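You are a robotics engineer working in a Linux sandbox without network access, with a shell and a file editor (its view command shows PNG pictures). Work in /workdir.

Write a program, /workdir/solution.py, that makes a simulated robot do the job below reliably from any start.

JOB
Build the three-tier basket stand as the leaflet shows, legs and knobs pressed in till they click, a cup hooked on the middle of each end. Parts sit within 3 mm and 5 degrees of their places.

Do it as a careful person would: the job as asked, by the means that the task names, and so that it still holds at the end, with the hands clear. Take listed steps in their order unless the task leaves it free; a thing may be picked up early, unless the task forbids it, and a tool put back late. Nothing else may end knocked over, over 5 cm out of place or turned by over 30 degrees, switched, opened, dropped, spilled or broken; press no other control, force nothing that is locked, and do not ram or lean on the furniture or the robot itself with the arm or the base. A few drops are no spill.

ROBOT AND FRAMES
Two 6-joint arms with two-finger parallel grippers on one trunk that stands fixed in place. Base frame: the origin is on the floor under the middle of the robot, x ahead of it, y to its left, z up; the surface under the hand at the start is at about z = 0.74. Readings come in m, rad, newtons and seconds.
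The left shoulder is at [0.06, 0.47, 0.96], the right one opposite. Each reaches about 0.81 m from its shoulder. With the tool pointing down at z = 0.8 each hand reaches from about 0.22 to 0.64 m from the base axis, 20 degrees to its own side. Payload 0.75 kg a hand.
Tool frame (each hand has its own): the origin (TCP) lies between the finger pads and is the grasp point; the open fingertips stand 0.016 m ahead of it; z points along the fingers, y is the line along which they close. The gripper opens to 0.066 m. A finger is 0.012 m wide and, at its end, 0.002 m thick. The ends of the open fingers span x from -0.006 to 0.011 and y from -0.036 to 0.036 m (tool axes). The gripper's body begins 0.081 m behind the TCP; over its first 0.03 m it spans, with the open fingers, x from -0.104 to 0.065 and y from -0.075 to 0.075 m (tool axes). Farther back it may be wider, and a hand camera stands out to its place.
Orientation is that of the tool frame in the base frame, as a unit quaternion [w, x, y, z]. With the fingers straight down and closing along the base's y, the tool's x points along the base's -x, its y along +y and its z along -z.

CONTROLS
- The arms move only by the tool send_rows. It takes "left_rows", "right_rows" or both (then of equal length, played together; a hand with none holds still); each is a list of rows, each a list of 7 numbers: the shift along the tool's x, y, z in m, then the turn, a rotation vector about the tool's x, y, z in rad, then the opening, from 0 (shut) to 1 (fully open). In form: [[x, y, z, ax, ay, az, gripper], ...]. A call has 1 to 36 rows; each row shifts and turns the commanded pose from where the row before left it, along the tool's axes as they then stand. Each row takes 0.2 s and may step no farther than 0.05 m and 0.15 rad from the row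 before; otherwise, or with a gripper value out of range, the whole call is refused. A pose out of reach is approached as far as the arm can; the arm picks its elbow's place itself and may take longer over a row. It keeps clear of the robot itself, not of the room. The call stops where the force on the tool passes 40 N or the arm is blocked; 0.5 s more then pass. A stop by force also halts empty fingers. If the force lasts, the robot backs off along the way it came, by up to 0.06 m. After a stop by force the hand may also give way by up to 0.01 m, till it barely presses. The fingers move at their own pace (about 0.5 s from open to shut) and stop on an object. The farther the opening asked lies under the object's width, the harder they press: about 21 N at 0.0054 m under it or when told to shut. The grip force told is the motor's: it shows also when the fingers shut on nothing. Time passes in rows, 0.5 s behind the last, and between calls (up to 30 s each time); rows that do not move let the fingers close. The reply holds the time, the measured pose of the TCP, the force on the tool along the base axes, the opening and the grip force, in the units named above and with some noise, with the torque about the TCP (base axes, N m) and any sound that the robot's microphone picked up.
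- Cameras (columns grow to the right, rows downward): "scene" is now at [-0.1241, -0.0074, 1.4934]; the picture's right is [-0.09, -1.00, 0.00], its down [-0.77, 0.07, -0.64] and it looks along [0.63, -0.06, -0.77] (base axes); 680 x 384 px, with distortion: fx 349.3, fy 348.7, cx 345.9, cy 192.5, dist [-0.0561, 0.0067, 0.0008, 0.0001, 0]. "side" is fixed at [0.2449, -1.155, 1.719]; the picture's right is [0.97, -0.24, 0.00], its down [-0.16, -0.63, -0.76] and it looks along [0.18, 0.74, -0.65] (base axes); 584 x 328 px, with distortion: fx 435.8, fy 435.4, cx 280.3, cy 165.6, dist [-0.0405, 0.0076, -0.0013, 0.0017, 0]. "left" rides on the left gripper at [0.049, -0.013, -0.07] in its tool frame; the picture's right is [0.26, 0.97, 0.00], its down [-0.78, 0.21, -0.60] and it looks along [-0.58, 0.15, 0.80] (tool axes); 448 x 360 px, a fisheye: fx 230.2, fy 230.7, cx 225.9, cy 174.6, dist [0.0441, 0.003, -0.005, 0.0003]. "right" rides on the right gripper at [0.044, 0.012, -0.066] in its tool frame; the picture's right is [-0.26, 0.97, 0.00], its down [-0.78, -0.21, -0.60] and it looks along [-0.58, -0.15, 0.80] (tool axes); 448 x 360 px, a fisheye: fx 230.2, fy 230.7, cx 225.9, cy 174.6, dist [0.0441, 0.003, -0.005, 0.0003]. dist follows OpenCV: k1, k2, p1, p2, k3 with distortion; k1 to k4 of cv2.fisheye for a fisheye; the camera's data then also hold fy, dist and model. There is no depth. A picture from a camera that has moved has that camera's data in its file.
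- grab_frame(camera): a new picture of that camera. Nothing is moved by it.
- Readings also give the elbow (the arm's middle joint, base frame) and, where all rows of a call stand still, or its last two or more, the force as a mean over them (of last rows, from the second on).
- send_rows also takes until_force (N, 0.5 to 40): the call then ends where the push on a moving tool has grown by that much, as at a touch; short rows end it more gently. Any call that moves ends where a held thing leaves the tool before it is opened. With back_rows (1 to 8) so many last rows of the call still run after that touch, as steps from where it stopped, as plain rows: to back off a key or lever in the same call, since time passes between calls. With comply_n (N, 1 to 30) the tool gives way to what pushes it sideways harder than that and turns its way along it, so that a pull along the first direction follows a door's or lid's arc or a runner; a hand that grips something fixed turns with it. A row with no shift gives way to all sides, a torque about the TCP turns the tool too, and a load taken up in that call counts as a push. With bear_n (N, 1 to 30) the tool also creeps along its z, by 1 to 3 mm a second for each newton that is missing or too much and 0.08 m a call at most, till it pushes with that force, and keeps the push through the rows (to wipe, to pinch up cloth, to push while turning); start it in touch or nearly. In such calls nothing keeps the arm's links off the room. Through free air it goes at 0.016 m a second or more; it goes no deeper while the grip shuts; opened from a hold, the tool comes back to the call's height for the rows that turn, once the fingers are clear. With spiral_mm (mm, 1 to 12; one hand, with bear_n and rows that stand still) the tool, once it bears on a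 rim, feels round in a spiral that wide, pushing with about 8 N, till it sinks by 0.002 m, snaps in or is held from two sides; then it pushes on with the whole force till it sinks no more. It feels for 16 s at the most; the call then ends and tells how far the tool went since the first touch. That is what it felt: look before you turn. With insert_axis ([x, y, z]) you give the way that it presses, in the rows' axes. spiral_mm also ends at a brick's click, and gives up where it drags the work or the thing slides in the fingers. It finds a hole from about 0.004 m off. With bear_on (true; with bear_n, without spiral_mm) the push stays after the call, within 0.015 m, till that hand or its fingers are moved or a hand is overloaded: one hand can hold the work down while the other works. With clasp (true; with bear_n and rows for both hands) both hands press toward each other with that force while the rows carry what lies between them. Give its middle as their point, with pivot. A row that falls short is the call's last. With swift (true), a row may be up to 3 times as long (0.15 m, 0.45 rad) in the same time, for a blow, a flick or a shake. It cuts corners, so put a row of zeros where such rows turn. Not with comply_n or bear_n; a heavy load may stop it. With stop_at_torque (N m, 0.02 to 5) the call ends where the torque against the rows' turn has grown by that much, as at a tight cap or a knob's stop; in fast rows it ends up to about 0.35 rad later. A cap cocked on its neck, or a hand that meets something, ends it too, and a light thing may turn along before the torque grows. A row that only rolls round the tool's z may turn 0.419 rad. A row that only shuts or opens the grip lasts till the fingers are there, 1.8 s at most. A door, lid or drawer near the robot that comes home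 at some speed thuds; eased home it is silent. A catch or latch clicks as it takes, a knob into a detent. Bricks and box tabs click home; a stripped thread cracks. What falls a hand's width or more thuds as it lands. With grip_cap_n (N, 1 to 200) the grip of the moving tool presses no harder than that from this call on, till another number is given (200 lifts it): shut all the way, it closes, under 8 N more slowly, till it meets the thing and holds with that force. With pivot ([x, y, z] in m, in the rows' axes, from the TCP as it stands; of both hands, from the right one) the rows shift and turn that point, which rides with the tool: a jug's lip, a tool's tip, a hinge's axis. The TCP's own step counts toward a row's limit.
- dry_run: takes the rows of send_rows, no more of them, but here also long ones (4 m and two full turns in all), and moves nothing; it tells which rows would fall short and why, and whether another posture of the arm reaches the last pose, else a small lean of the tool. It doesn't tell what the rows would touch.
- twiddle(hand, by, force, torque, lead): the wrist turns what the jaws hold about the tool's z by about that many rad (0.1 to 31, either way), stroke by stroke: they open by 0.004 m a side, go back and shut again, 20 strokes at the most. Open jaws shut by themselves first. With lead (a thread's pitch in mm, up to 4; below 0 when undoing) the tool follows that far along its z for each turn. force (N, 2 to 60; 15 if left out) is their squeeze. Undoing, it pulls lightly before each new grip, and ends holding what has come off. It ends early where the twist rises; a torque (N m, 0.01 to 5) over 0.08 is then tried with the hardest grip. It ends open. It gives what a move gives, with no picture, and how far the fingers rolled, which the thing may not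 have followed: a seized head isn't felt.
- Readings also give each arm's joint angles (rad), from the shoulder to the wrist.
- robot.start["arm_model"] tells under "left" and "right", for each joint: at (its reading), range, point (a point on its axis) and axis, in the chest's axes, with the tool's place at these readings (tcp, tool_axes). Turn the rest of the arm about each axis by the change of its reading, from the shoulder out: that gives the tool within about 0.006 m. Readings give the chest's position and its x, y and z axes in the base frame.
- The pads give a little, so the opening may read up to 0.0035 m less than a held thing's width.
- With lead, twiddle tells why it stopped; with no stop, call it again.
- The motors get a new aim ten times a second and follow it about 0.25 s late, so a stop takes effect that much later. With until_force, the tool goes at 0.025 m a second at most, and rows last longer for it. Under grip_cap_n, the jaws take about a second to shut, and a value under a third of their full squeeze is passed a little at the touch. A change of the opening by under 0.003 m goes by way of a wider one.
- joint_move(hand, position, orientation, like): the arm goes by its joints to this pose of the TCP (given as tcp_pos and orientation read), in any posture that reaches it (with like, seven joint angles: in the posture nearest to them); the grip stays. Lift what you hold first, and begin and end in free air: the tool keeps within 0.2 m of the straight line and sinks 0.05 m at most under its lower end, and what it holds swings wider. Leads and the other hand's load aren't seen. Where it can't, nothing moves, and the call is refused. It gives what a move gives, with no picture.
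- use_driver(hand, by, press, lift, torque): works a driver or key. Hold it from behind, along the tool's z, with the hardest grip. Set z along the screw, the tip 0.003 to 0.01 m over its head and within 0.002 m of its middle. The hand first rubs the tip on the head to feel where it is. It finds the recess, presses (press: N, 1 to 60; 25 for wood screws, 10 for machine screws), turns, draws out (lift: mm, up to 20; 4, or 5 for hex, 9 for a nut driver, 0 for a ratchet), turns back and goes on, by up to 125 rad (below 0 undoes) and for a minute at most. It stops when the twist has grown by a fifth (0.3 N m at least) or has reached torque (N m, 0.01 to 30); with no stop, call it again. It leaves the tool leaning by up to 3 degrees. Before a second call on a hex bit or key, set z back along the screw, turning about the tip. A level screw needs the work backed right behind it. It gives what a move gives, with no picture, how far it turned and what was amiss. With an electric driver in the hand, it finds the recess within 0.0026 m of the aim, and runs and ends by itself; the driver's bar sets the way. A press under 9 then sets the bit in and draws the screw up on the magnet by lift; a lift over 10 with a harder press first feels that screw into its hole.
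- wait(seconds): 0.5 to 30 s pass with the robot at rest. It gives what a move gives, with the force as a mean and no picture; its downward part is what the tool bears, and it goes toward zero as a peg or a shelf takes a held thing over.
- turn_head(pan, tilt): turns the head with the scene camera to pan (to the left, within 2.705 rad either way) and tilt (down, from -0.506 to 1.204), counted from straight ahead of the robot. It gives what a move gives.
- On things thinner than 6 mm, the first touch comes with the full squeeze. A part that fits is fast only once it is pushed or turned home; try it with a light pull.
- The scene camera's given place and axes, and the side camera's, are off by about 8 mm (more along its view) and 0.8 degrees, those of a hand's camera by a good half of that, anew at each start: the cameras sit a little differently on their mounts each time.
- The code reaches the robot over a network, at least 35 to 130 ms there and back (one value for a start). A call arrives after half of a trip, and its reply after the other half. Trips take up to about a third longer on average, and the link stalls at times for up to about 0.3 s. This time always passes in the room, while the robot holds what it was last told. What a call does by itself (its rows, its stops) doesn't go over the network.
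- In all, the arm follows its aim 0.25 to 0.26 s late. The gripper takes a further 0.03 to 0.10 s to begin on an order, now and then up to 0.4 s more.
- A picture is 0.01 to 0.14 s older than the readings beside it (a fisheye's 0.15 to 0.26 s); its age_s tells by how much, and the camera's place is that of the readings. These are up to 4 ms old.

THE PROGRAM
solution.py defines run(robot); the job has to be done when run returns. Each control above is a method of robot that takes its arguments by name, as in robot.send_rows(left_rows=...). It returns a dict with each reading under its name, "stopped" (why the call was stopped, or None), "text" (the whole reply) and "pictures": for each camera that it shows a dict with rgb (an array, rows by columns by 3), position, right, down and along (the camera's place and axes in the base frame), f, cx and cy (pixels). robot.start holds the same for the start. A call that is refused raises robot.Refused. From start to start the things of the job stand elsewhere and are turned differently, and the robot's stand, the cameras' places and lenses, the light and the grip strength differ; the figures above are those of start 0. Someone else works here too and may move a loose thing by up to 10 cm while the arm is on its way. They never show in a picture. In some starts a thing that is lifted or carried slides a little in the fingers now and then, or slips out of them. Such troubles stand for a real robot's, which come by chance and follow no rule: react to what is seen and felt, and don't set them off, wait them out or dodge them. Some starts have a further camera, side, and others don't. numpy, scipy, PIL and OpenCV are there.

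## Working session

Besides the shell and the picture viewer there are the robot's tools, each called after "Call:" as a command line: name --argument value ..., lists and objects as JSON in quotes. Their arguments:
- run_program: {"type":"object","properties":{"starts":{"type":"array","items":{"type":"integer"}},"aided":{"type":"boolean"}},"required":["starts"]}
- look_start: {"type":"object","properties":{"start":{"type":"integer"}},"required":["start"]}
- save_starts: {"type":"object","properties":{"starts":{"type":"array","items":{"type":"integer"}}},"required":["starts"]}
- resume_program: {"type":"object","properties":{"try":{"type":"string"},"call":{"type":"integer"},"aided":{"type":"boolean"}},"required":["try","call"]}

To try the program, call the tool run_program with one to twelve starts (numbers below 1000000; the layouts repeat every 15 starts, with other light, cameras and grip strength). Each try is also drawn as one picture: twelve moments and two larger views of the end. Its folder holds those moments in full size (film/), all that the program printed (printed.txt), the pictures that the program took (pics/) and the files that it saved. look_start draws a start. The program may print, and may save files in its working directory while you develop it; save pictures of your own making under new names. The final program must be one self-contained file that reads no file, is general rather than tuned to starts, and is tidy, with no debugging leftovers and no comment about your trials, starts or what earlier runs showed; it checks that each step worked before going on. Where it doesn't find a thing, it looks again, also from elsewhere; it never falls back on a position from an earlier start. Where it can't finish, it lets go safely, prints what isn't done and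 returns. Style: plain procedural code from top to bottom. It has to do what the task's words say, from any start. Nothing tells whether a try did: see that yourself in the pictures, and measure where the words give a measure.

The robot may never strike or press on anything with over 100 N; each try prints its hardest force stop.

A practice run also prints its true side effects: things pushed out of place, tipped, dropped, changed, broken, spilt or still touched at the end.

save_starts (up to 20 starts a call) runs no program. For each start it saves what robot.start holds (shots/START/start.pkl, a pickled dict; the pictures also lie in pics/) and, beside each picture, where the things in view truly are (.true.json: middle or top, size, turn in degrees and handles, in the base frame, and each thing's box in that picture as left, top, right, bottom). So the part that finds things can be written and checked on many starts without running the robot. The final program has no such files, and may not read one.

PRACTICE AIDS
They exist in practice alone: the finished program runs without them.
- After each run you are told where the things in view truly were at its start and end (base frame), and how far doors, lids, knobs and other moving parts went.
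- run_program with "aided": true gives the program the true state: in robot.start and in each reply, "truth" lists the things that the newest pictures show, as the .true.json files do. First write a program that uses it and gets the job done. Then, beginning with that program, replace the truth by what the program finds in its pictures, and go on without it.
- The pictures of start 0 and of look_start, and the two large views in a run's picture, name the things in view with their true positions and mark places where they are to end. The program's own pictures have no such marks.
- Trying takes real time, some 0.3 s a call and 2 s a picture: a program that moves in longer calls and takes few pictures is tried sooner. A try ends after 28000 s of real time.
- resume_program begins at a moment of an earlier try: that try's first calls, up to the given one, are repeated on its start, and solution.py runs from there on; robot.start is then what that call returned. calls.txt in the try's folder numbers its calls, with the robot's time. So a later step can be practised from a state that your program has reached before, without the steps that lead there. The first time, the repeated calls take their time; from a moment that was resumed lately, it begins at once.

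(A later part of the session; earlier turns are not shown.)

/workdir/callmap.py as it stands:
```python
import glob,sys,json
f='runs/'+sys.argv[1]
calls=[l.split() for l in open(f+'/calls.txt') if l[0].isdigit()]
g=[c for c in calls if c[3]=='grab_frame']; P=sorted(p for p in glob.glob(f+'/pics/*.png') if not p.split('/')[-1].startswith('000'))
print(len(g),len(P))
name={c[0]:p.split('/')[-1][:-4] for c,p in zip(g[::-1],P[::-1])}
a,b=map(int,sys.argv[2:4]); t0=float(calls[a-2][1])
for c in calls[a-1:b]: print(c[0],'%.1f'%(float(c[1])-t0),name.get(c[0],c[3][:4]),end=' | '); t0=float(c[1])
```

```bash
cd /workdir && cat sheet.py; awk '$2>590 && $2<790' runs/067_start157/calls.txt | head -1; awk '$2>590 && $2<790' runs/067_start157/calls.txt | tail -1; a=$(awk '$2>590 && $2<790' runs/067_start157/calls.txt | head -1 | cut -d' ' -f1); b=$(awk '$2>590 && $2<790' runs/067_start157/calls.txt | tail -1 | cut -d' ' -f1); python3 callmap.py 067_start157 $a $b; echo; a=$(awk '$2>330 && $2<560' runs/067_start154/calls.txt | head -1 | cut -d' ' -f1); b=$(awk '$2>330 && $2<560' runs/067_start154/calls.txt | tail -1 | cut -d' ' -f1); python3 callmap.py 067_start154 $a $b
```

```text
import cv2,numpy as np,sys,glob
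f=sys.argv[1]; ims=[]
for n in sys.argv[3:]:
    p=glob.glob(f'runs/{f}/pics/{int(n):03d}_*.png')[0]; im=cv2.imread(p); cv2.putText(im,p.split('/')[-1][:-4],(30,20),0,0.6,(0,255,255),2); ims.append(cv2.resize(im,(448,360)))
c=int(sys.argv[2])
while len(ims)%c: ims.append(ims[0]*0)
cv2.imwrite('tmp/a.png',np.vstack([np.hstack(ims[i:i+c]) for i in range(0,len(ims),c)]))
358 592.6 s send_rows
462 785.0 s grab_frame
125 125
358 3.0 send | 359 0.2 401_left | 360 4.6 send | 361 1.6 send | 362 2.6 send | 363 0.1 405_right | 364 2.5 send | 365 0.1 407_right | 366 3.7 send | 367 0.1 410_right | 368 6.8 send | 369 0.1 412_right | 370 4.5 send | 371 0.0 414_right | 372 1.9 send | 373 3.7 send | 374 0.2 417_right | 375 5.9 send | 376 0.1 419_right | 377 2.2 send | 378 1.0 send | 379 1.2 send | 380 1.2 send | 381 1.2 send | 382 1.2 send | 383 1.4 send | 384 2.4 send | 385 0.1 429_right | 386 8.5 send | 387 1.4 send | 388 0.1 432_right | 389 2.2 send | 390 1.0 send | 391 1.0 send | 392 1.2 send | 393 1.1 send | 394 3.4 send | 395 1.2 send | 396 4.0 send | 397 1.2 send | 398 4.4 send | 399 1.2 send | 400 1.2 send | 401 0.1 446_right | 402 2.2 send | 403 8.3 send | 404 1.6 send | 405 0.1 450_right | 406 2.2 send | 407 1.0 send | 408 1.0 send | 409 1.1 send | 410 1.0 send | 411 1.0 send | 412 1.2 send | 413 1.4 send | 414 2.2 send | 415 1.7 send | 416 6.7 send | 417 0.1 462_right | 418 1.8 send | 419 3.8 send | 420 0.1 466_right | 421 6.1 send | 422 0.1 468_right | 423 2.2 send | 424 1.0 send | 425 1.1 send | 426 1.2 send | 427 1.2 send | 428 1.2 send | 429 1.4 send | 430 2.4 send | 431 0.1 477_right | 432 8.6 send | 433 1.4 send | 434 0.1 480_right | 435 1.4 send | 436 1.2 send | 437 1.0 send | 438 1.0 send | 439 1.0 send | 440 1.0 send | 441 2.1 send | 442 2.0 send | 443 1.0 send | 444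 0.1 491_right | 445 1.1 send | 446 1.4 send | 447 2.2 send | 448 3.0 send | 449 0.1 496_right | 450 4.4 send | 451 1.6 send | 452 4.9 send | 453 0.1 500_left | 454 2.0 send | 455 1.0 send | 456 1.3 send | 457 1.0 send | 458 1.2 send | 459 1.2 send | 460 1.4 send | 461 2.2 send | 462 0.1 509_left | 
119 119
199 2.2 send | 200 0.1 231_right | 201 4.1 send | 202 0.1 233_right | 203 2.1 send | 204 1.0 send | 205 1.1 send | 206 1.0 send | 207 1.2 send | 208 1.0 send | 209 1.0 send | 210 3.4 send | 211 1.0 send | 212 1.0 send | 213 1.1 send | 214 0.1 246_right | 215 1.1 send | 216 1.4 send | 217 2.2 send | 218 3.6 send | 219 0.1 252_right | 220 3.9 send | 221 4.8 send | 222 0.1 255_left | 223 2.0 send | 224 1.0 send | 225 1.0 send | 226 1.3 send | 227 1.0 send | 228 1.0 send | 229 1.2 send | 230 1.4 send | 231 2.4 send | 232 0.1 266_left | 233 4.1 send | 234 0.2 268_left | 235 2.4 send | 236 0.1 270_left | 237 3.7 send | 238 1.0 send | 239 2.0 send | 240 4.8 send | 241 2.2 send | 242 1.2 send | 243 5.4 send | 244 2.2 send | 245 1.2 send | 246 6.2 send | 247 2.2 send | 248 1.2 send | 249 2.2 send | 250 1.2 send | 251 1.2 send | 252 2.0 send | 253 1.5 send | 254 1.2 send | 255 1.4 send | 256 3.2 send | 257 4.6 send | 258 1.5 send | 259 3.8 send | 260 0.1 296_right | 261 3.5 send | 262 0.1 299_right | 263 4.9 send | 264 0.1 301_right | 265 4.8 send | 266 0.1 303_right | 267 19.4 send | 268 4.5 send | 269 0.0 307_left | 270 2.8 send | 271 0.1 309_left | 272 4.5 send | 273 0.1 311_left | 274 6.9 send | 275 0.1 313_left | 276 5.3 send | 277 3.4 send | 278 0.1 317_left | 279 2.1 send | 280 1.0 send | 281 1.0 send | 282 1.0 send | 283 1.2 send | 284 1.2 send | 285 1.4 send | 286 2.4 send | 287 0.1 326_left | 288 4.5 send | 289 0.1 328_left | 290 2.4 send | 291 0.1 330_left | 292 1.4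 send | 293 1.2 send | 294 1.0 send | 295 1.2 send | 296 1.0 send | 297 1.0 send | 298 1.0 send | 299 1.2 send | 300 1.3 send | 301 1.1 send | 302 1.5 send | 303 2.4 send | 304 4.8 send | 305 1.7 send | 306 4.3 send | 307 0.0 347_right | 308 2.1 send | 309 1.0 send | 310 1.0 send | 311 1.2 send | 312 1.2 send | 313 1.1 send | 314 1.3 send | 315 1.2 send | 
```

```bash
cd /workdir && python3 sheet.py 067_start157 4 405 407 410 412 414 417 419 429 432 446 450 462 466 477 480 491 && cp tmp/a.png tmp/b157.png && python3 sheet.py 067_start154 4 255 266 268 270 296 299 301 303 307 309 317 326 && cp tmp/a.png tmp/b154.png
```

```text
(no output)
```

View /workdir/tmp/b157.png

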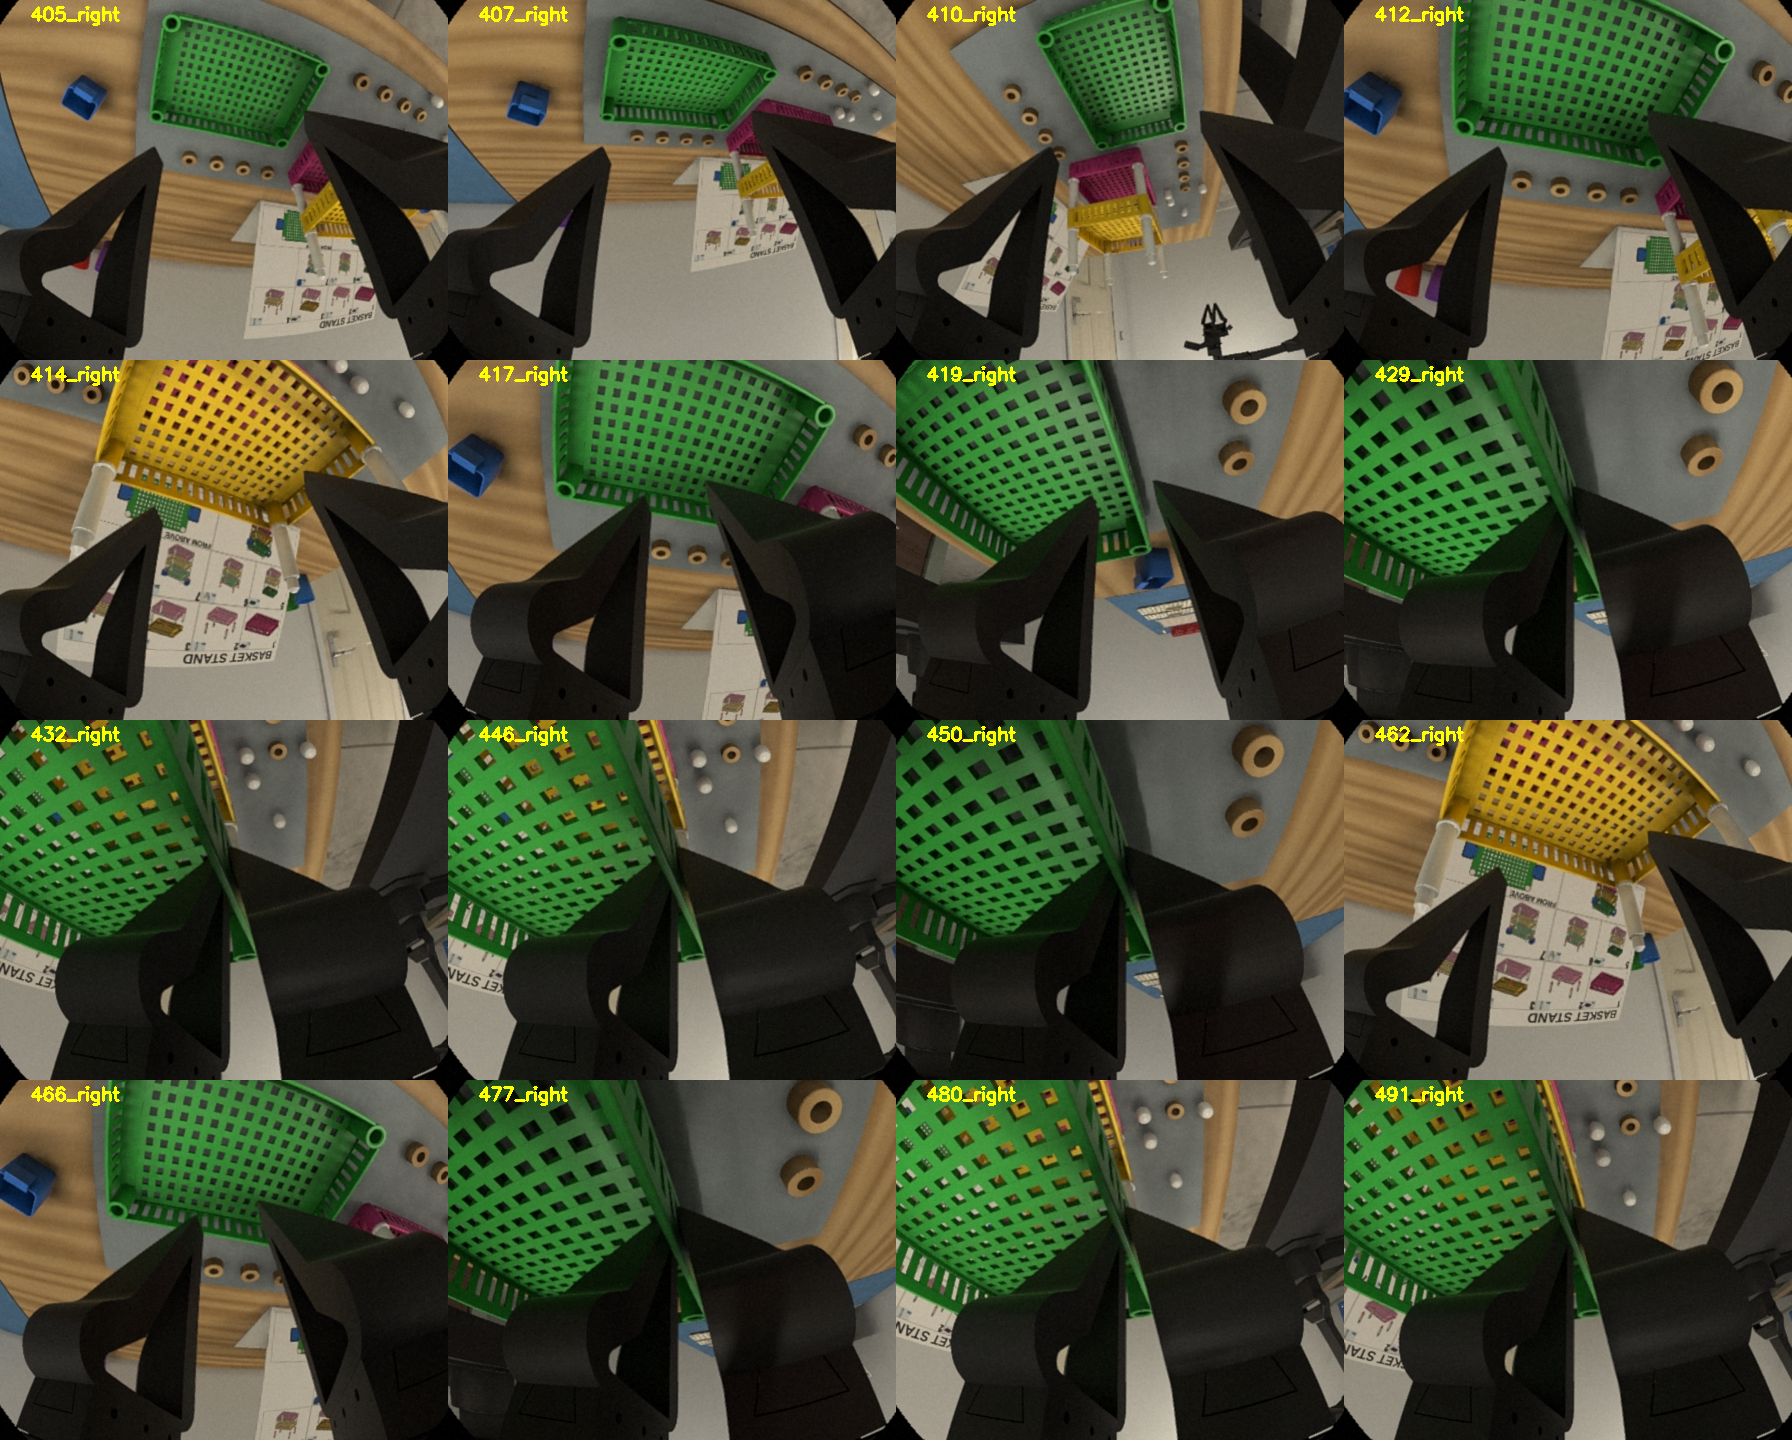

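View /workdir/tmp/b154.png

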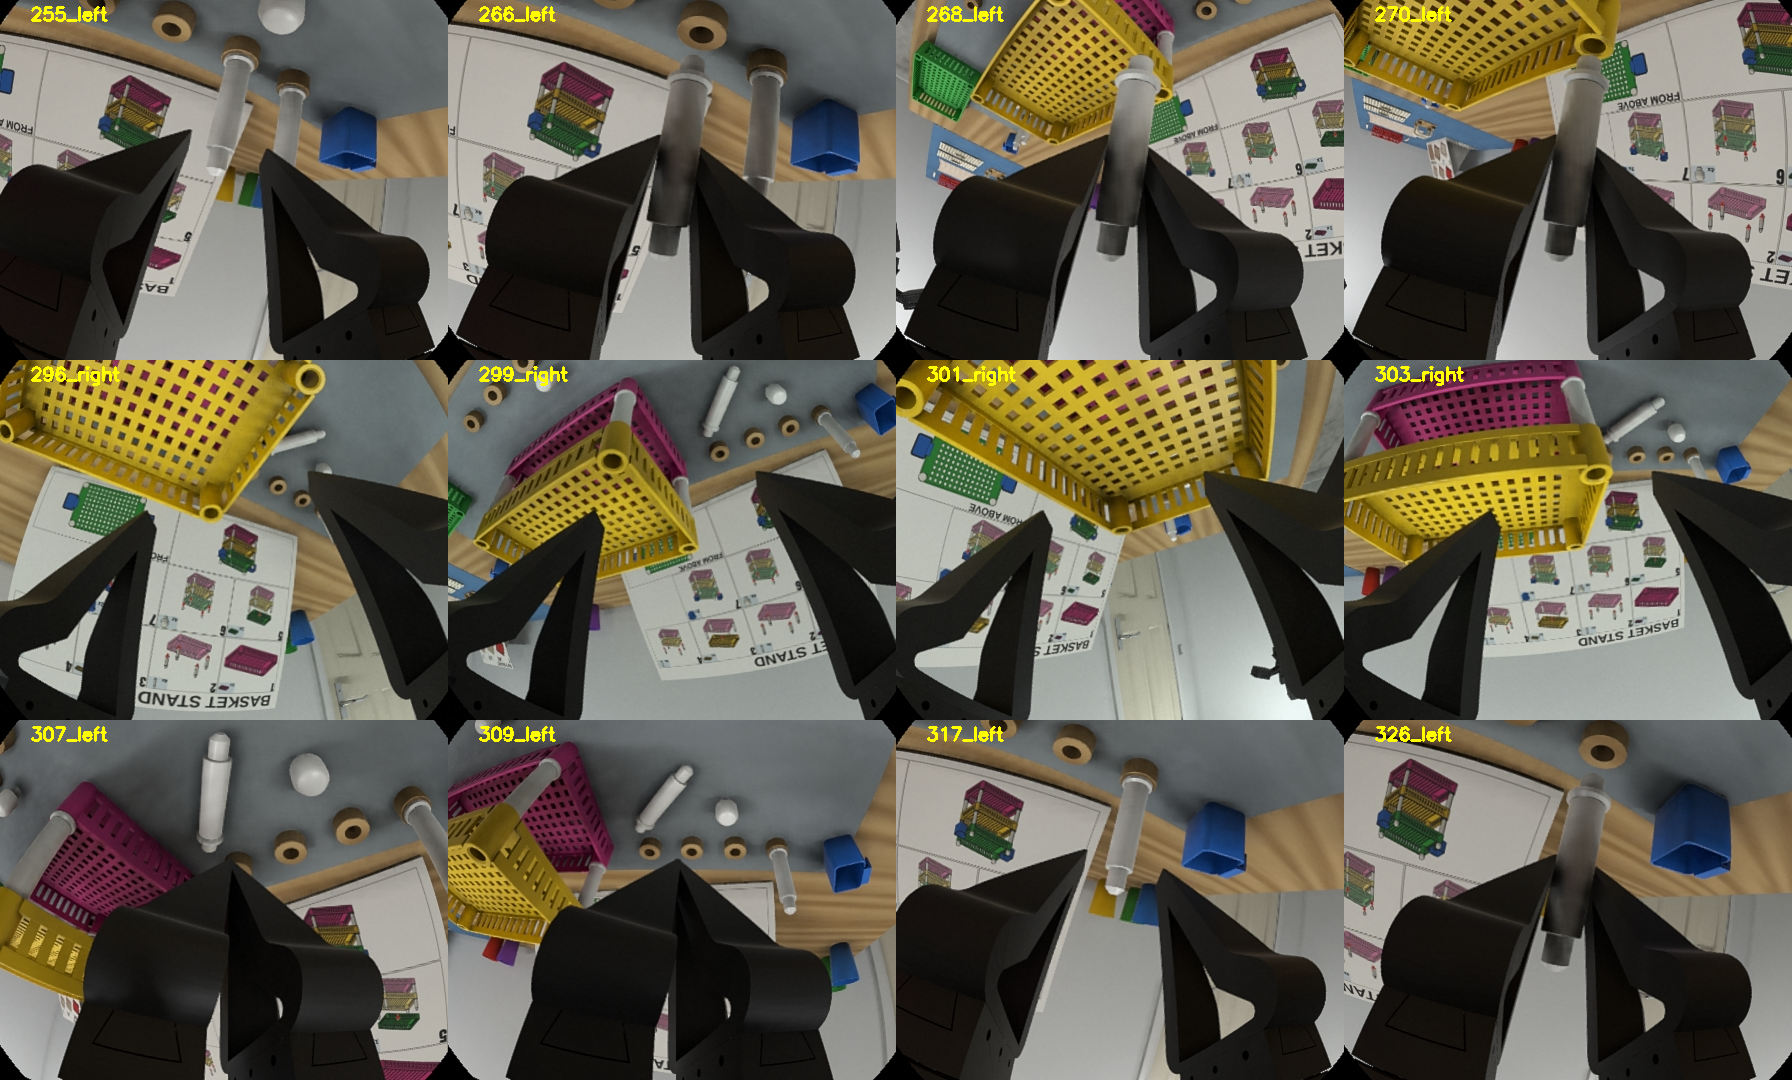

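```bash
cd /workdir && sed -n 2007,2170p solution.py; cat probe.py
```

```text
# ---------------------------------------------------------------- fitting a part

def press_home(arm):
    """Bears down ever harder on the held part. True if it has clicked."""
    q = arm.q
    for force in (4, 8, 12):
        if "snap" not in heard:
            press(arm, q, force)
    if "snap" not in heard:
        relax(arm)
    return "snap" in heard


def grip_higher(arm):
    """Takes hold anew of a part that stands in a tube, so that it straightens and the fingertips clear the rim."""
    pose = true_pose(arm) @ arm.in_hand
    set_grip(arm, arm.opening + 0.008)
    slide(arm, moved(true_pose(arm), 0.003 * EZ), free=False)
    set_grip(arm, 0)
    arm.in_hand = arm.gripped = inv(true_pose(arm)) @ pose
    if not holding(arm):
        slide(arm, backed(true_pose(arm), 0.05))
        raise Setback("the %s has slipped out" % arm.held.name)


def press_in(arm, basket, corner):
    """Presses the held leg or knob into a basket's tube till it clicks."""
    part = arm.held
    if "snap" not in heard:
        locate_basket(arm, basket, app(basket.pose, TUBES[corner] * 0.5))
        travel(arm, moved(pose_to_set(arm, seat(basket, corner)), 0.028 * EZ))
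        check_load(arm)
        goal = pose_to_set(arm, seat(basket, corner))
        line_up(arm, moved(goal, 0.015 * EZ), EZ, arm.in_hand[:3, 3])
        entered = sink(arm, moved(goal, 0.002 * EZ), 3)
        if not entered:
            relax(arm)
        elif not press_home(arm):
            grip_higher(arm)
            press_home(arm)
        if "snap" not in heard:
            slide(arm, moved(true_pose(arm), 0.014 * EZ))
            if "snap" not in heard:
                raise Setback("the %s %s" % (part.name, "didn't click" if entered else "missed its hole"))
            advance(arm, goal)
    leave_clicked(arm, seat(basket, corner))


def highest_tube(pose, place):
    """How far the highest of a basket's tubes is above its place."""
    return (app(pose, TUBES) - app(place, TUBES))[:, 2].max()


def stack(arm, lower):
    """Sets the held basket on the legs that stand in the lower one; puts it back if it misses one."""
    basket, place = arm.held, moved(lower.pose, TIER * EZ)
    travel(arm, moved(pose_to_set(arm, place), 0.04 * EZ))
    check_load(arm)
    goal = pose_to_set(arm, place)
    place = goal @ arm.in_hand
    line_up(arm, moved(goal, 0.019 * EZ), EZ, arm.in_hand[:3, 3])
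    sink(arm, moved(goal, 0.001 * EZ), 2)
    check_load(arm)
    if highest_tube(true_pose(arm) @ arm.in_hand, place) > 0.008:
        slide(arm, moved(goal, 0.04 * EZ))
        put_away(arm)
        raise Setback("the %s missed a leg" % basket.name)
    let_go(arm, place)
    sighting = sight(arm, basket, place)
    if sighting is None or highest_tube(eye(sighting.picture) @ sighting.pose, place) > 0.006:
        raise Setback("the %s doesn't sit on its legs" % basket.name)
    basket.fitted = True
    shift_to(basket, levelled(sighting))


def hang(arm, basket, end):
    """Hooks the held cup over a basket's end: brings its side against the wall, and lowers it along that."""
    cup, place = arm.held, hanger(basket, end)
    outward, hook = -place[:3, 0], frame(p=[CUP_HALF[0], 0, CUP_HEIGHT])
    tipped = place @ hook @ frame(rot_y(0.025)) @ inv(hook)
    travel(arm, moved(pose_to_set(arm, tipped), 0.028 * EZ + 0.006 * outward))
    check_load(arm)
    goal = pose_to_set(arm, tipped)
    line_up(arm, moved(goal, 0.021 * EZ + 0.004 * outward), EZ, middle("cup", arm.in_hand))
    for push in (0.002, 0.0045, 0.007):
        advance(arm, moved(goal, 0.02 * EZ - push * outward))
        for _ in range(2):
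            if (true_pose(arm) - goal)[2, 3] > 0.0095:
                advance(arm, moved(goal, 0.006 * EZ - push * outward))
        if (true_pose(arm) - goal)[2, 3] < 0.0095:
            break
        slide(arm, moved(true_pose(arm), 0.007 * EZ))
    else:
        slide(arm, moved(goal, 0.028 * EZ))
        raise Setback("the cup's hook missed the rim")
    trim(arm, goal, place[:3, 1])
    advance(arm, moved(true_pose(arm), (goal - true_pose(arm))[2, 3] * EZ))
    cup.fitted = True
    let_go(arm, place)


def beside_middle(pictures, cup, place):
    """How well pictures show a cup hanging about at a place, and how far beside it."""
    things, hook = known(cup), place @ frame(p=[HOOK_REACH, 0, CUP_HEIGHT])
    pose = best_shift(pictures, "cup", place, things, np.outer(np.arange(-20, 21) * 0.001, place[:3, 1]))[1]
    pose = refine(pictures, "cup", pose, things, [0.0005, 0.003, 0.001, 0.002, 0.005, 0.002], hook)
    return agreement(pictures, "cup", [pose], things)[0], (inv(place) @ pose)[1, 3]


def see_hung(cup, basket, end):
    """How far a cup hangs beside the middle of a basket's end, measured against the basket in two pictures that agree."""
    point, sightings, shown, agreeing = app(basket.pose, [end * 0.08, 0, RIM]), [], [], []
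    for arm in sorted(arms.values(), key=lambda a: np.linalg.norm(true_pose(a)[:3, 3] - point)):
        park(other(arm))
        set_grip(arm, FULL_OPENING)
        for picture in look_at(arm, point, 5, square_to=0.5 * basket.pose[:3, 1], flattest=0.75):
            sighting = see_basket(picture, basket.colour, basket.pose)
            if trusted(sighting):
                sightings.append(sighting)
                picture = dict(picture, eye=basket.pose @ inv(sighting.pose))
                score, off = beside_middle([picture], cup, hanger(basket, end))
                if score > SURE:
                    shown.append((picture, off))
                    agreeing = [earlier for earlier, its_off in shown if abs(its_off - off) < 0.003]
            if len(agreeing) > 1:
                break
        if agreeing:
            break
    if not sightings:
        raise Setback("the %s can't be made out" % basket.name)
    if not agreeing:
        lose(cup, hanger(basket, end))
        raise Setback("the cup doesn't hang on the basket")
    off = beside_middle(agreeing, cup, hanger(basket, end))[1]
    cup.pose = hanger(basket, end) @ frame(p=off * EY)
    shift_to(basket, levelled(min(sightings, key=lambda s: s.surprise)))
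    return off


def centre_cup(cup, basket, end):
    """Slides a hung cup along the rim by shutting the fingers on it. Lifted, it would take the basket along."""
    aim = 0.0
    for attempt in range(5):
        off = see_hung(cup, basket, end)
        if abs(off) < 0.0012 + 0.0003 * attempt:
            return
        aim = np.clip(aim - 0.8 * off * (attempt > 0), off - 0.005, off + 0.005)
        place = hanger(basket, end) @ frame(p=aim * EY)
        choices = serving([h for h in holds(cup) if abs(h.grasp.pose[1, 1]) > 0.9], cup, place, obstacles(cup))
        if not choices:
            break
        arm, grasp = choices[0].arm, choices[0].grasp
        goal = place @ grasp.pose
        park(other(arm))
        set_grip(arm, grasp.opening)
        travel(arm, backed(goal, 0.05))
        come_to(arm, goal, grasp)
        trim(arm, goal, place[:3, 1])
        set_grip(arm, 0)
        set_grip(arm, grasp.opening)
        slide(arm, backed(true_pose(arm), 0.05), 0.08)
    print("The cup hangs about %.0f mm beside the middle." % (1000 * abs(off)))


def run(robot):
    s = robot.start
    for h in ("left", "right"):
        print(h, "force", s.get(h + "_force"), "tcp", s.get(h + "_tcp_pos"), s.get(h + "_orientation"), "open", s.get(h + "_opening"))
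    seen = {}
    for c in ("left", "right", "scene"):
        r = robot.grab_frame(camera=c)
        for t in r.get("truth") or []:
            if t["centre"][2] > 0.85:
                seen[str(t["centre"])] = t
    for t in seen.values():
        print({k: v for k, v in t.items() if k not in ("box", "boxes")})
```

```bash
cd /workdir && sed -n 104,395p solution.py
```

```text
# ---------------------------------------------------------------- arms

UPPER_ARM, ELBOW_BEND, FOREARM, HAND = np.hypot(0.3, 0.06), np.arctan2(0.06, 0.3), 0.3, 0.2
LOWEST = np.array([-1.9, -1.3, 0.47, -2.0, 0.22, -2.85])
HIGHEST = np.array([1.9, 1.17, 2.9, 2.0, 2.1, 2.85])
STIFFNESS = np.array([86.0, 265.0, 240.0, 21.0, 78.0, 21.0])
FULL_OPENING = 0.066

robot = None
arms = {}
heard = set()


def chain(arm, q):
    """The tool's frame, and a point on each joint's axis and the axes, at joint angles q."""
    s = arm.side
    waist = rot_z(s * q[0])
    elbow = arm.shoulder + waist @ rot_y(q[1] + ELBOW_BEND)[:, 2] * UPPER_ARM
    fore = waist @ rot_y(q[1] + q[2])
    wrist = elbow + fore[:, 2] * FOREARM
    rolled = fore @ rot_z(s * q[3])
    R = rolled @ rot_y(q[4]) @ rot_z(s * q[5])
    return (frame(R, wrist + R[:, 2] * HAND),
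            np.array([arm.shoulder, arm.shoulder, elbow, wrist, wrist, wrist]),
            np.array([s * EZ, waist[:, 1], waist[:, 1], s * fore[:, 2], rolled[:, 1], s * R[:, 2]]))


def fk(arm, q):
    return chain(arm, q)[0]


def ik(arm, M):
    d = M[:3, 3] - M[:3, 2] * HAND - arm.shoulder
    span = min(np.linalg.norm(d), UPPER_ARM + FOREARM - 1e-5)
    azimuth, slope = heading(d), np.arctan2(np.hypot(d[0], d[1]), d[2])
    a = np.arccos((UPPER_ARM ** 2 + span ** 2 - FOREARM ** 2) / (2 * UPPER_ARM * span))
    b = np.arccos((FOREARM ** 2 + span ** 2 - UPPER_ARM ** 2) / (2 * FOREARM * span))
    W = (rot_z(azimuth) @ rot_y(slope + b)).T @ M[:3, :3]
    roll, pitch = heading(W[:, 2]), lean(W)
    spin = heading(((rot_z(roll) @ rot_y(pitch)).T @ W)[:, 0])
    s = arm.side
    return np.array([s * azimuth, slope - a - ELBOW_BEND, a + b + ELBOW_BEND, s * roll, pitch, s * spin])


def jacobian(arm, q):
    M, points, axes = chain(arm, q)
    return np.vstack([np.cross(axes, M[:3, 3] - points).T, axes.T])


def weight(arm, q):
    """The torque of the arm's own weight on each joint, in N m."""
    M, points, axes = chain(arm, q)
    places = [(1.8, points[2], 2), (1.0, points[3], 3), (0.8, points[3] + 0.1 * M[:3, 2], 6)]
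    return sum(9.8 * mass * (np.arange(6) < joints) * (axes[:, 1] * (p - points)[:, 0] - axes[:, 0] * (p - points)[:, 1])
               for mass, p, joints in places)


def misreading(arm, q):
    """By how much the true joint angles exceed the read ones."""
    return arm.offset + arm.flex * weight(arm, q)


def true_pose(arm, q=None):
    q = arm.q if q is None else q
    return fk(arm, q + misreading(arm, q))


def readings(arm, M):
    """The joint readings at which the tool truly has the pose M."""
    q = ik(arm, M)
    return q - misreading(arm, q - arm.offset)


def reachable(arm, M):
    q = ik(arm, M)
    return np.all((q > LOWEST) & (q < HIGHEST))


def read_pose(reply, hand):
    w, x, y, z = reply[hand + "_orientation"]
    return frame(Rotation.from_quat([x, y, z, w]).as_matrix(), reply[hand + "_tcp_pos"])


def listen(reply):
    """Notes whether the last thing heard of a catch was that it snapped in or popped out."""
    for sound in str(reply.get("heard")).split(","):
        if "snap" in sound:
            heard.add("snap")
        elif "pop" in sound:
            heard.discard("snap")
    return reply


def note(reply):
    """Takes over the readings of a reply."""
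    for arm in arms.values():
        arm.q = ik(arm, read_pose(reply, arm.name))
        arm.force = np.array(reply[arm.name + "_force"])
        arm.opening = reply[arm.name + "_opening"]
    return listen(reply)


def play(arm, q):
    """The middle and the half width of the band within which a joint rests off its command."""
    load = weight(arm, q)
    return (arm.droop - load * [0, 0.00178, 0.0016, 0.009, 0.013, 0],
            arm.drag + [0.004, 0.0035, 0.003, 0.0015, 0.001, 0.003] + np.abs(load) * [0, 0.00075, 0.0005, 0, 0, 0])


def command_for(arm, q, step):
    """The command under which each joint, moving the way of the step, is at q in spite of its friction."""
    sag, band = play(arm, q)
    return q + sag + band * np.clip(step / 0.0015, -1, 1)


def learn_play(arm, step):
    """Corrects the joints' bands by where a step through free air has ended."""
    sag, band = play(arm, arm.q)
    off, moving = arm.command - arm.q - sag, np.abs(step) > 0.002
    error = off - np.where(moving, band * np.sign(step), np.clip(off, -band, band))
    arm.droop = arm.droop + 0.5 * error
    if np.abs(step).max() < 0.06:
        arm.drag = np.clip(arm.drag + 0.1 * moving * np.sign(step) * error, -0.001, 0.005)


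def reset_command(arm):
    """Gives the arm a known command, about where it stands."""
    arm.command = arm.q + play(arm, arm.q)[0]
    M = fk(arm, arm.command)
    x, y, z, w = Rotation.from_matrix(M[:3, :3]).as_quat()
    try:
        note(robot.joint_move(hand=arm.name, position=M[:3, 3].tolist(), orientation=[w, x, y, z],
                              like=np.insert(arm.command, 2, 0).tolist()))
    except robot.Refused:
        arm.command = arm.q


def rows_through(arm, commands, speed):
    """Rows that lead through joint commands, easing in and out; speed in m a second."""
    points = np.array([arm.command] + list(commands))
    fine = np.vstack([np.linspace(a, b, 12, endpoint=False) for a, b in zip(points, points[1:])] + [points[-1:]])
    poses = [fk(arm, q) for q in fine]
    steps = np.array([gap(inv(a) @ b) for a, b in zip(poses, poses[1:])])
    length = np.r_[0, np.cumsum(np.maximum.reduce([np.linalg.norm(steps[:, :3], axis=1), np.full(len(steps), 1e-7),
                                                   np.linalg.norm(steps[:, 3:], axis=1) / 3,
                                                   np.abs(np.diff(fine, axis=0)).max(axis=1) / 4]))]
    count = int(np.ceil(length[-1] / (0.2 * speed)))
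    pace = np.r_[0.3, 0.7, np.ones(count - 1), 0.6, 0.25] if count > 2 else np.ones(count)
    at = np.r_[0, np.cumsum(pace)] / pace.sum() * length[-1]
    rows, M = [], poses[0]
    for q in np.array([np.interp(at[1:], length, column) for column in fine.T]).T:
        row = gap(inv(M) @ fk(arm, q)).round(4)
        rows.append(row.tolist() + [arm.grip])
        M = M @ shift(row)
    return rows


def send(arm, commands, speed=0.2):
    """Leads the command through the joint angles."""
    rows = rows_through(arm, commands, speed) + [[0.0] * 6 + [arm.grip]]
    for first in range(0, len(rows), 36):
        try:
            stopped = note(robot.send_rows(**{arm.name + "_rows": rows[first:first + 36]}))["stopped"]
        except robot.Refused as reason:
            stopped = reason
        if stopped:
            reset_command(arm)
            raise Setback("the %s arm was stopped: %s" % (arm.name, stopped))
    arm.command = np.array(commands[-1])
    if apart(fk(arm, arm.q), fk(arm, arm.command)) > 0.06 or np.abs(arm.q - arm.command).max() > 0.3:
        reset_command(arm)
        raise Setback("the %s arm has strayed from its way" % arm.name)


def follow(arm, path, speed=0.2, free=True):
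    """Moves along joint angles, taking up each joint's play wherever it turns back."""
    path = [arm.q] + list(path)
    send(arm, [command_for(arm, q, b - a) for a, b in zip(path, path[1:]) for q in (a, b)], speed)
    if free:
        learn_play(arm, arm.q - path[-2])


def straight_way(arm, goal):
    """Joint angles along the straight way of the tool to a true pose."""
    start = true_pose(arm)
    x = gap(inv(start) @ goal)
    count = 1 + int(np.linalg.norm(x[:3]) / 0.025 + np.linalg.norm(x[3:]) / 0.2)
    return [readings(arm, start @ shift(x * k / count)) for k in range(1, count + 1)]


def slide(arm, goal, speed=0.05, free=True):
    follow(arm, straight_way(arm, goal), speed, free)


def line_up(arm, goal, back, point, within=0.001):
    """Comes to a true pose in ever shorter steps from behind, till a point of the tool is on its line."""
    for distance in (0.005, 0.0015, 0.0003, -0.0007, -0.0015):
        slide(arm, moved(goal, distance * back))
        off = np.linalg.norm(np.cross(app(true_pose(arm), point) - app(goal, point), back))
        if distance < 0.002 and off < within:
            break


def trim(arm, goal, along):
    """Takes out the tool's error along one direction."""
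    for _ in range(3):
        off = (goal - true_pose(arm))[:3, 3] @ along
        if abs(off) < 0.0006:
            break
        slide(arm, moved(true_pose(arm), off * along), free=False)


def advance(arm, goal, step=0.0045, lag=0.0045):
    """Feels its way straight to a true pose. False if something holds the hand back."""
    start = true_pose(arm)
    x, way = gap(inv(start) @ goal), unit((goal - start)[:3, 3])
    count = 1 + int(np.linalg.norm(x[:3]) / step)
    for k in range(1, count + 1):
        M, before = start @ shift(x * k / count), arm.q
        slide(arm, M, 0.04, free=False)
        behind = (M - true_pose(arm))[:3, 3] @ way
        if behind > lag:
            return False
        if behind < lag / 2:
            learn_play(arm, arm.q - before)
    return True


def pushing(arm, q, step, force):
    """The command under which the tool, coming to q by the step, pushes with a force."""
    return command_for(arm, q, step) + force @ jacobian(arm, q)[:3] / STIFFNESS


def press(arm, q, force):
    """Bears straight down with so many newtons on what the hand touches at the joint angles q."""
    sinking = np.linalg.lstsq(jacobian(arm, q), [0, 0, -0.002, 0, 0, 0], rcond=None)[0]
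    send(arm, [pushing(arm, q, sinking, -force * EZ)], 0.03)


def stir(arm, M, radius, force):
    """Circles round a true pose while bearing down, so that a peg on a rim finds its hole."""
    inward = unit((arm.shoulder - M[:3, 3]) * [1, 1, 0])
    steps = [radius * rot_z(k * np.pi / 3) @ inward for k in range(7)] + [np.zeros(3)]
    path = [arm.q] + [readings(arm, moved(M, step)) for step in steps]
    send(arm, [pushing(arm, b, b - a, 200 * step - force * EZ) for a, b, step in zip(path, path[1:], steps)], 0.03)


def sink(arm, goal, force):
    """Lowers the hand to a true pose, circling with a light force where it sticks. False if it stays stuck."""
    for radius in (0.002, 0.003, 0.004):
        if advance(arm, goal, 0.0032, 0.0035) or "snap" in heard:
            return True
        stir(arm, moved(goal, (true_pose(arm) - goal)[2, 3] * EZ), radius, force)
    return advance(arm, goal, 0.0032, 0.0035) or "snap" in heard


def relax(arm, force=0):
    """Lets the hand stay where it is, bearing down with no more than the force."""
    send(arm, [pushing(arm, arm.q, np.zeros(6), -force * EZ)], 0.04)


def set_grip(arm, opening):
    share = float(np.clip(opening / FULL_OPENING, 0, 1))
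    if share != arm.grip:
        arm.grip = share
        note(robot.send_rows(**{arm.name + "_rows": [[0.0] * 6 + [share]] * 3}))


def other(arm):
    return arms["left" if arm.name == "right" else "right"]


def camera_frame(picture):
    u, _, vt = np.linalg.svd(np.array([picture["right"], picture["down"], picture["along"]], float).T)
    return frame(u @ vt, picture["position"])


def begin(the_robot):
    global robot
    robot = the_robot
    start = robot.start
    for name, side in (("left", -1), ("right", 1)):
        mount = inv(read_pose(start, name)) @ camera_frame(start["pictures"][name])
        arms[name] = SimpleNamespace(
            name=name, side=side, grip=1.0, held=None, offset=np.zeros(6), flex=np.zeros(6), droop=np.zeros(6),
            drag=np.zeros(6), shoulder=np.add(start["arm_model"][name]["point"][1], start["chest position"]),
            stated_mount=mount, mount=mount, lens=start["pictures"][name], grey=np.ones(3))
    note(start)
    for arm in arms.values():
        reset_command(arm)
```

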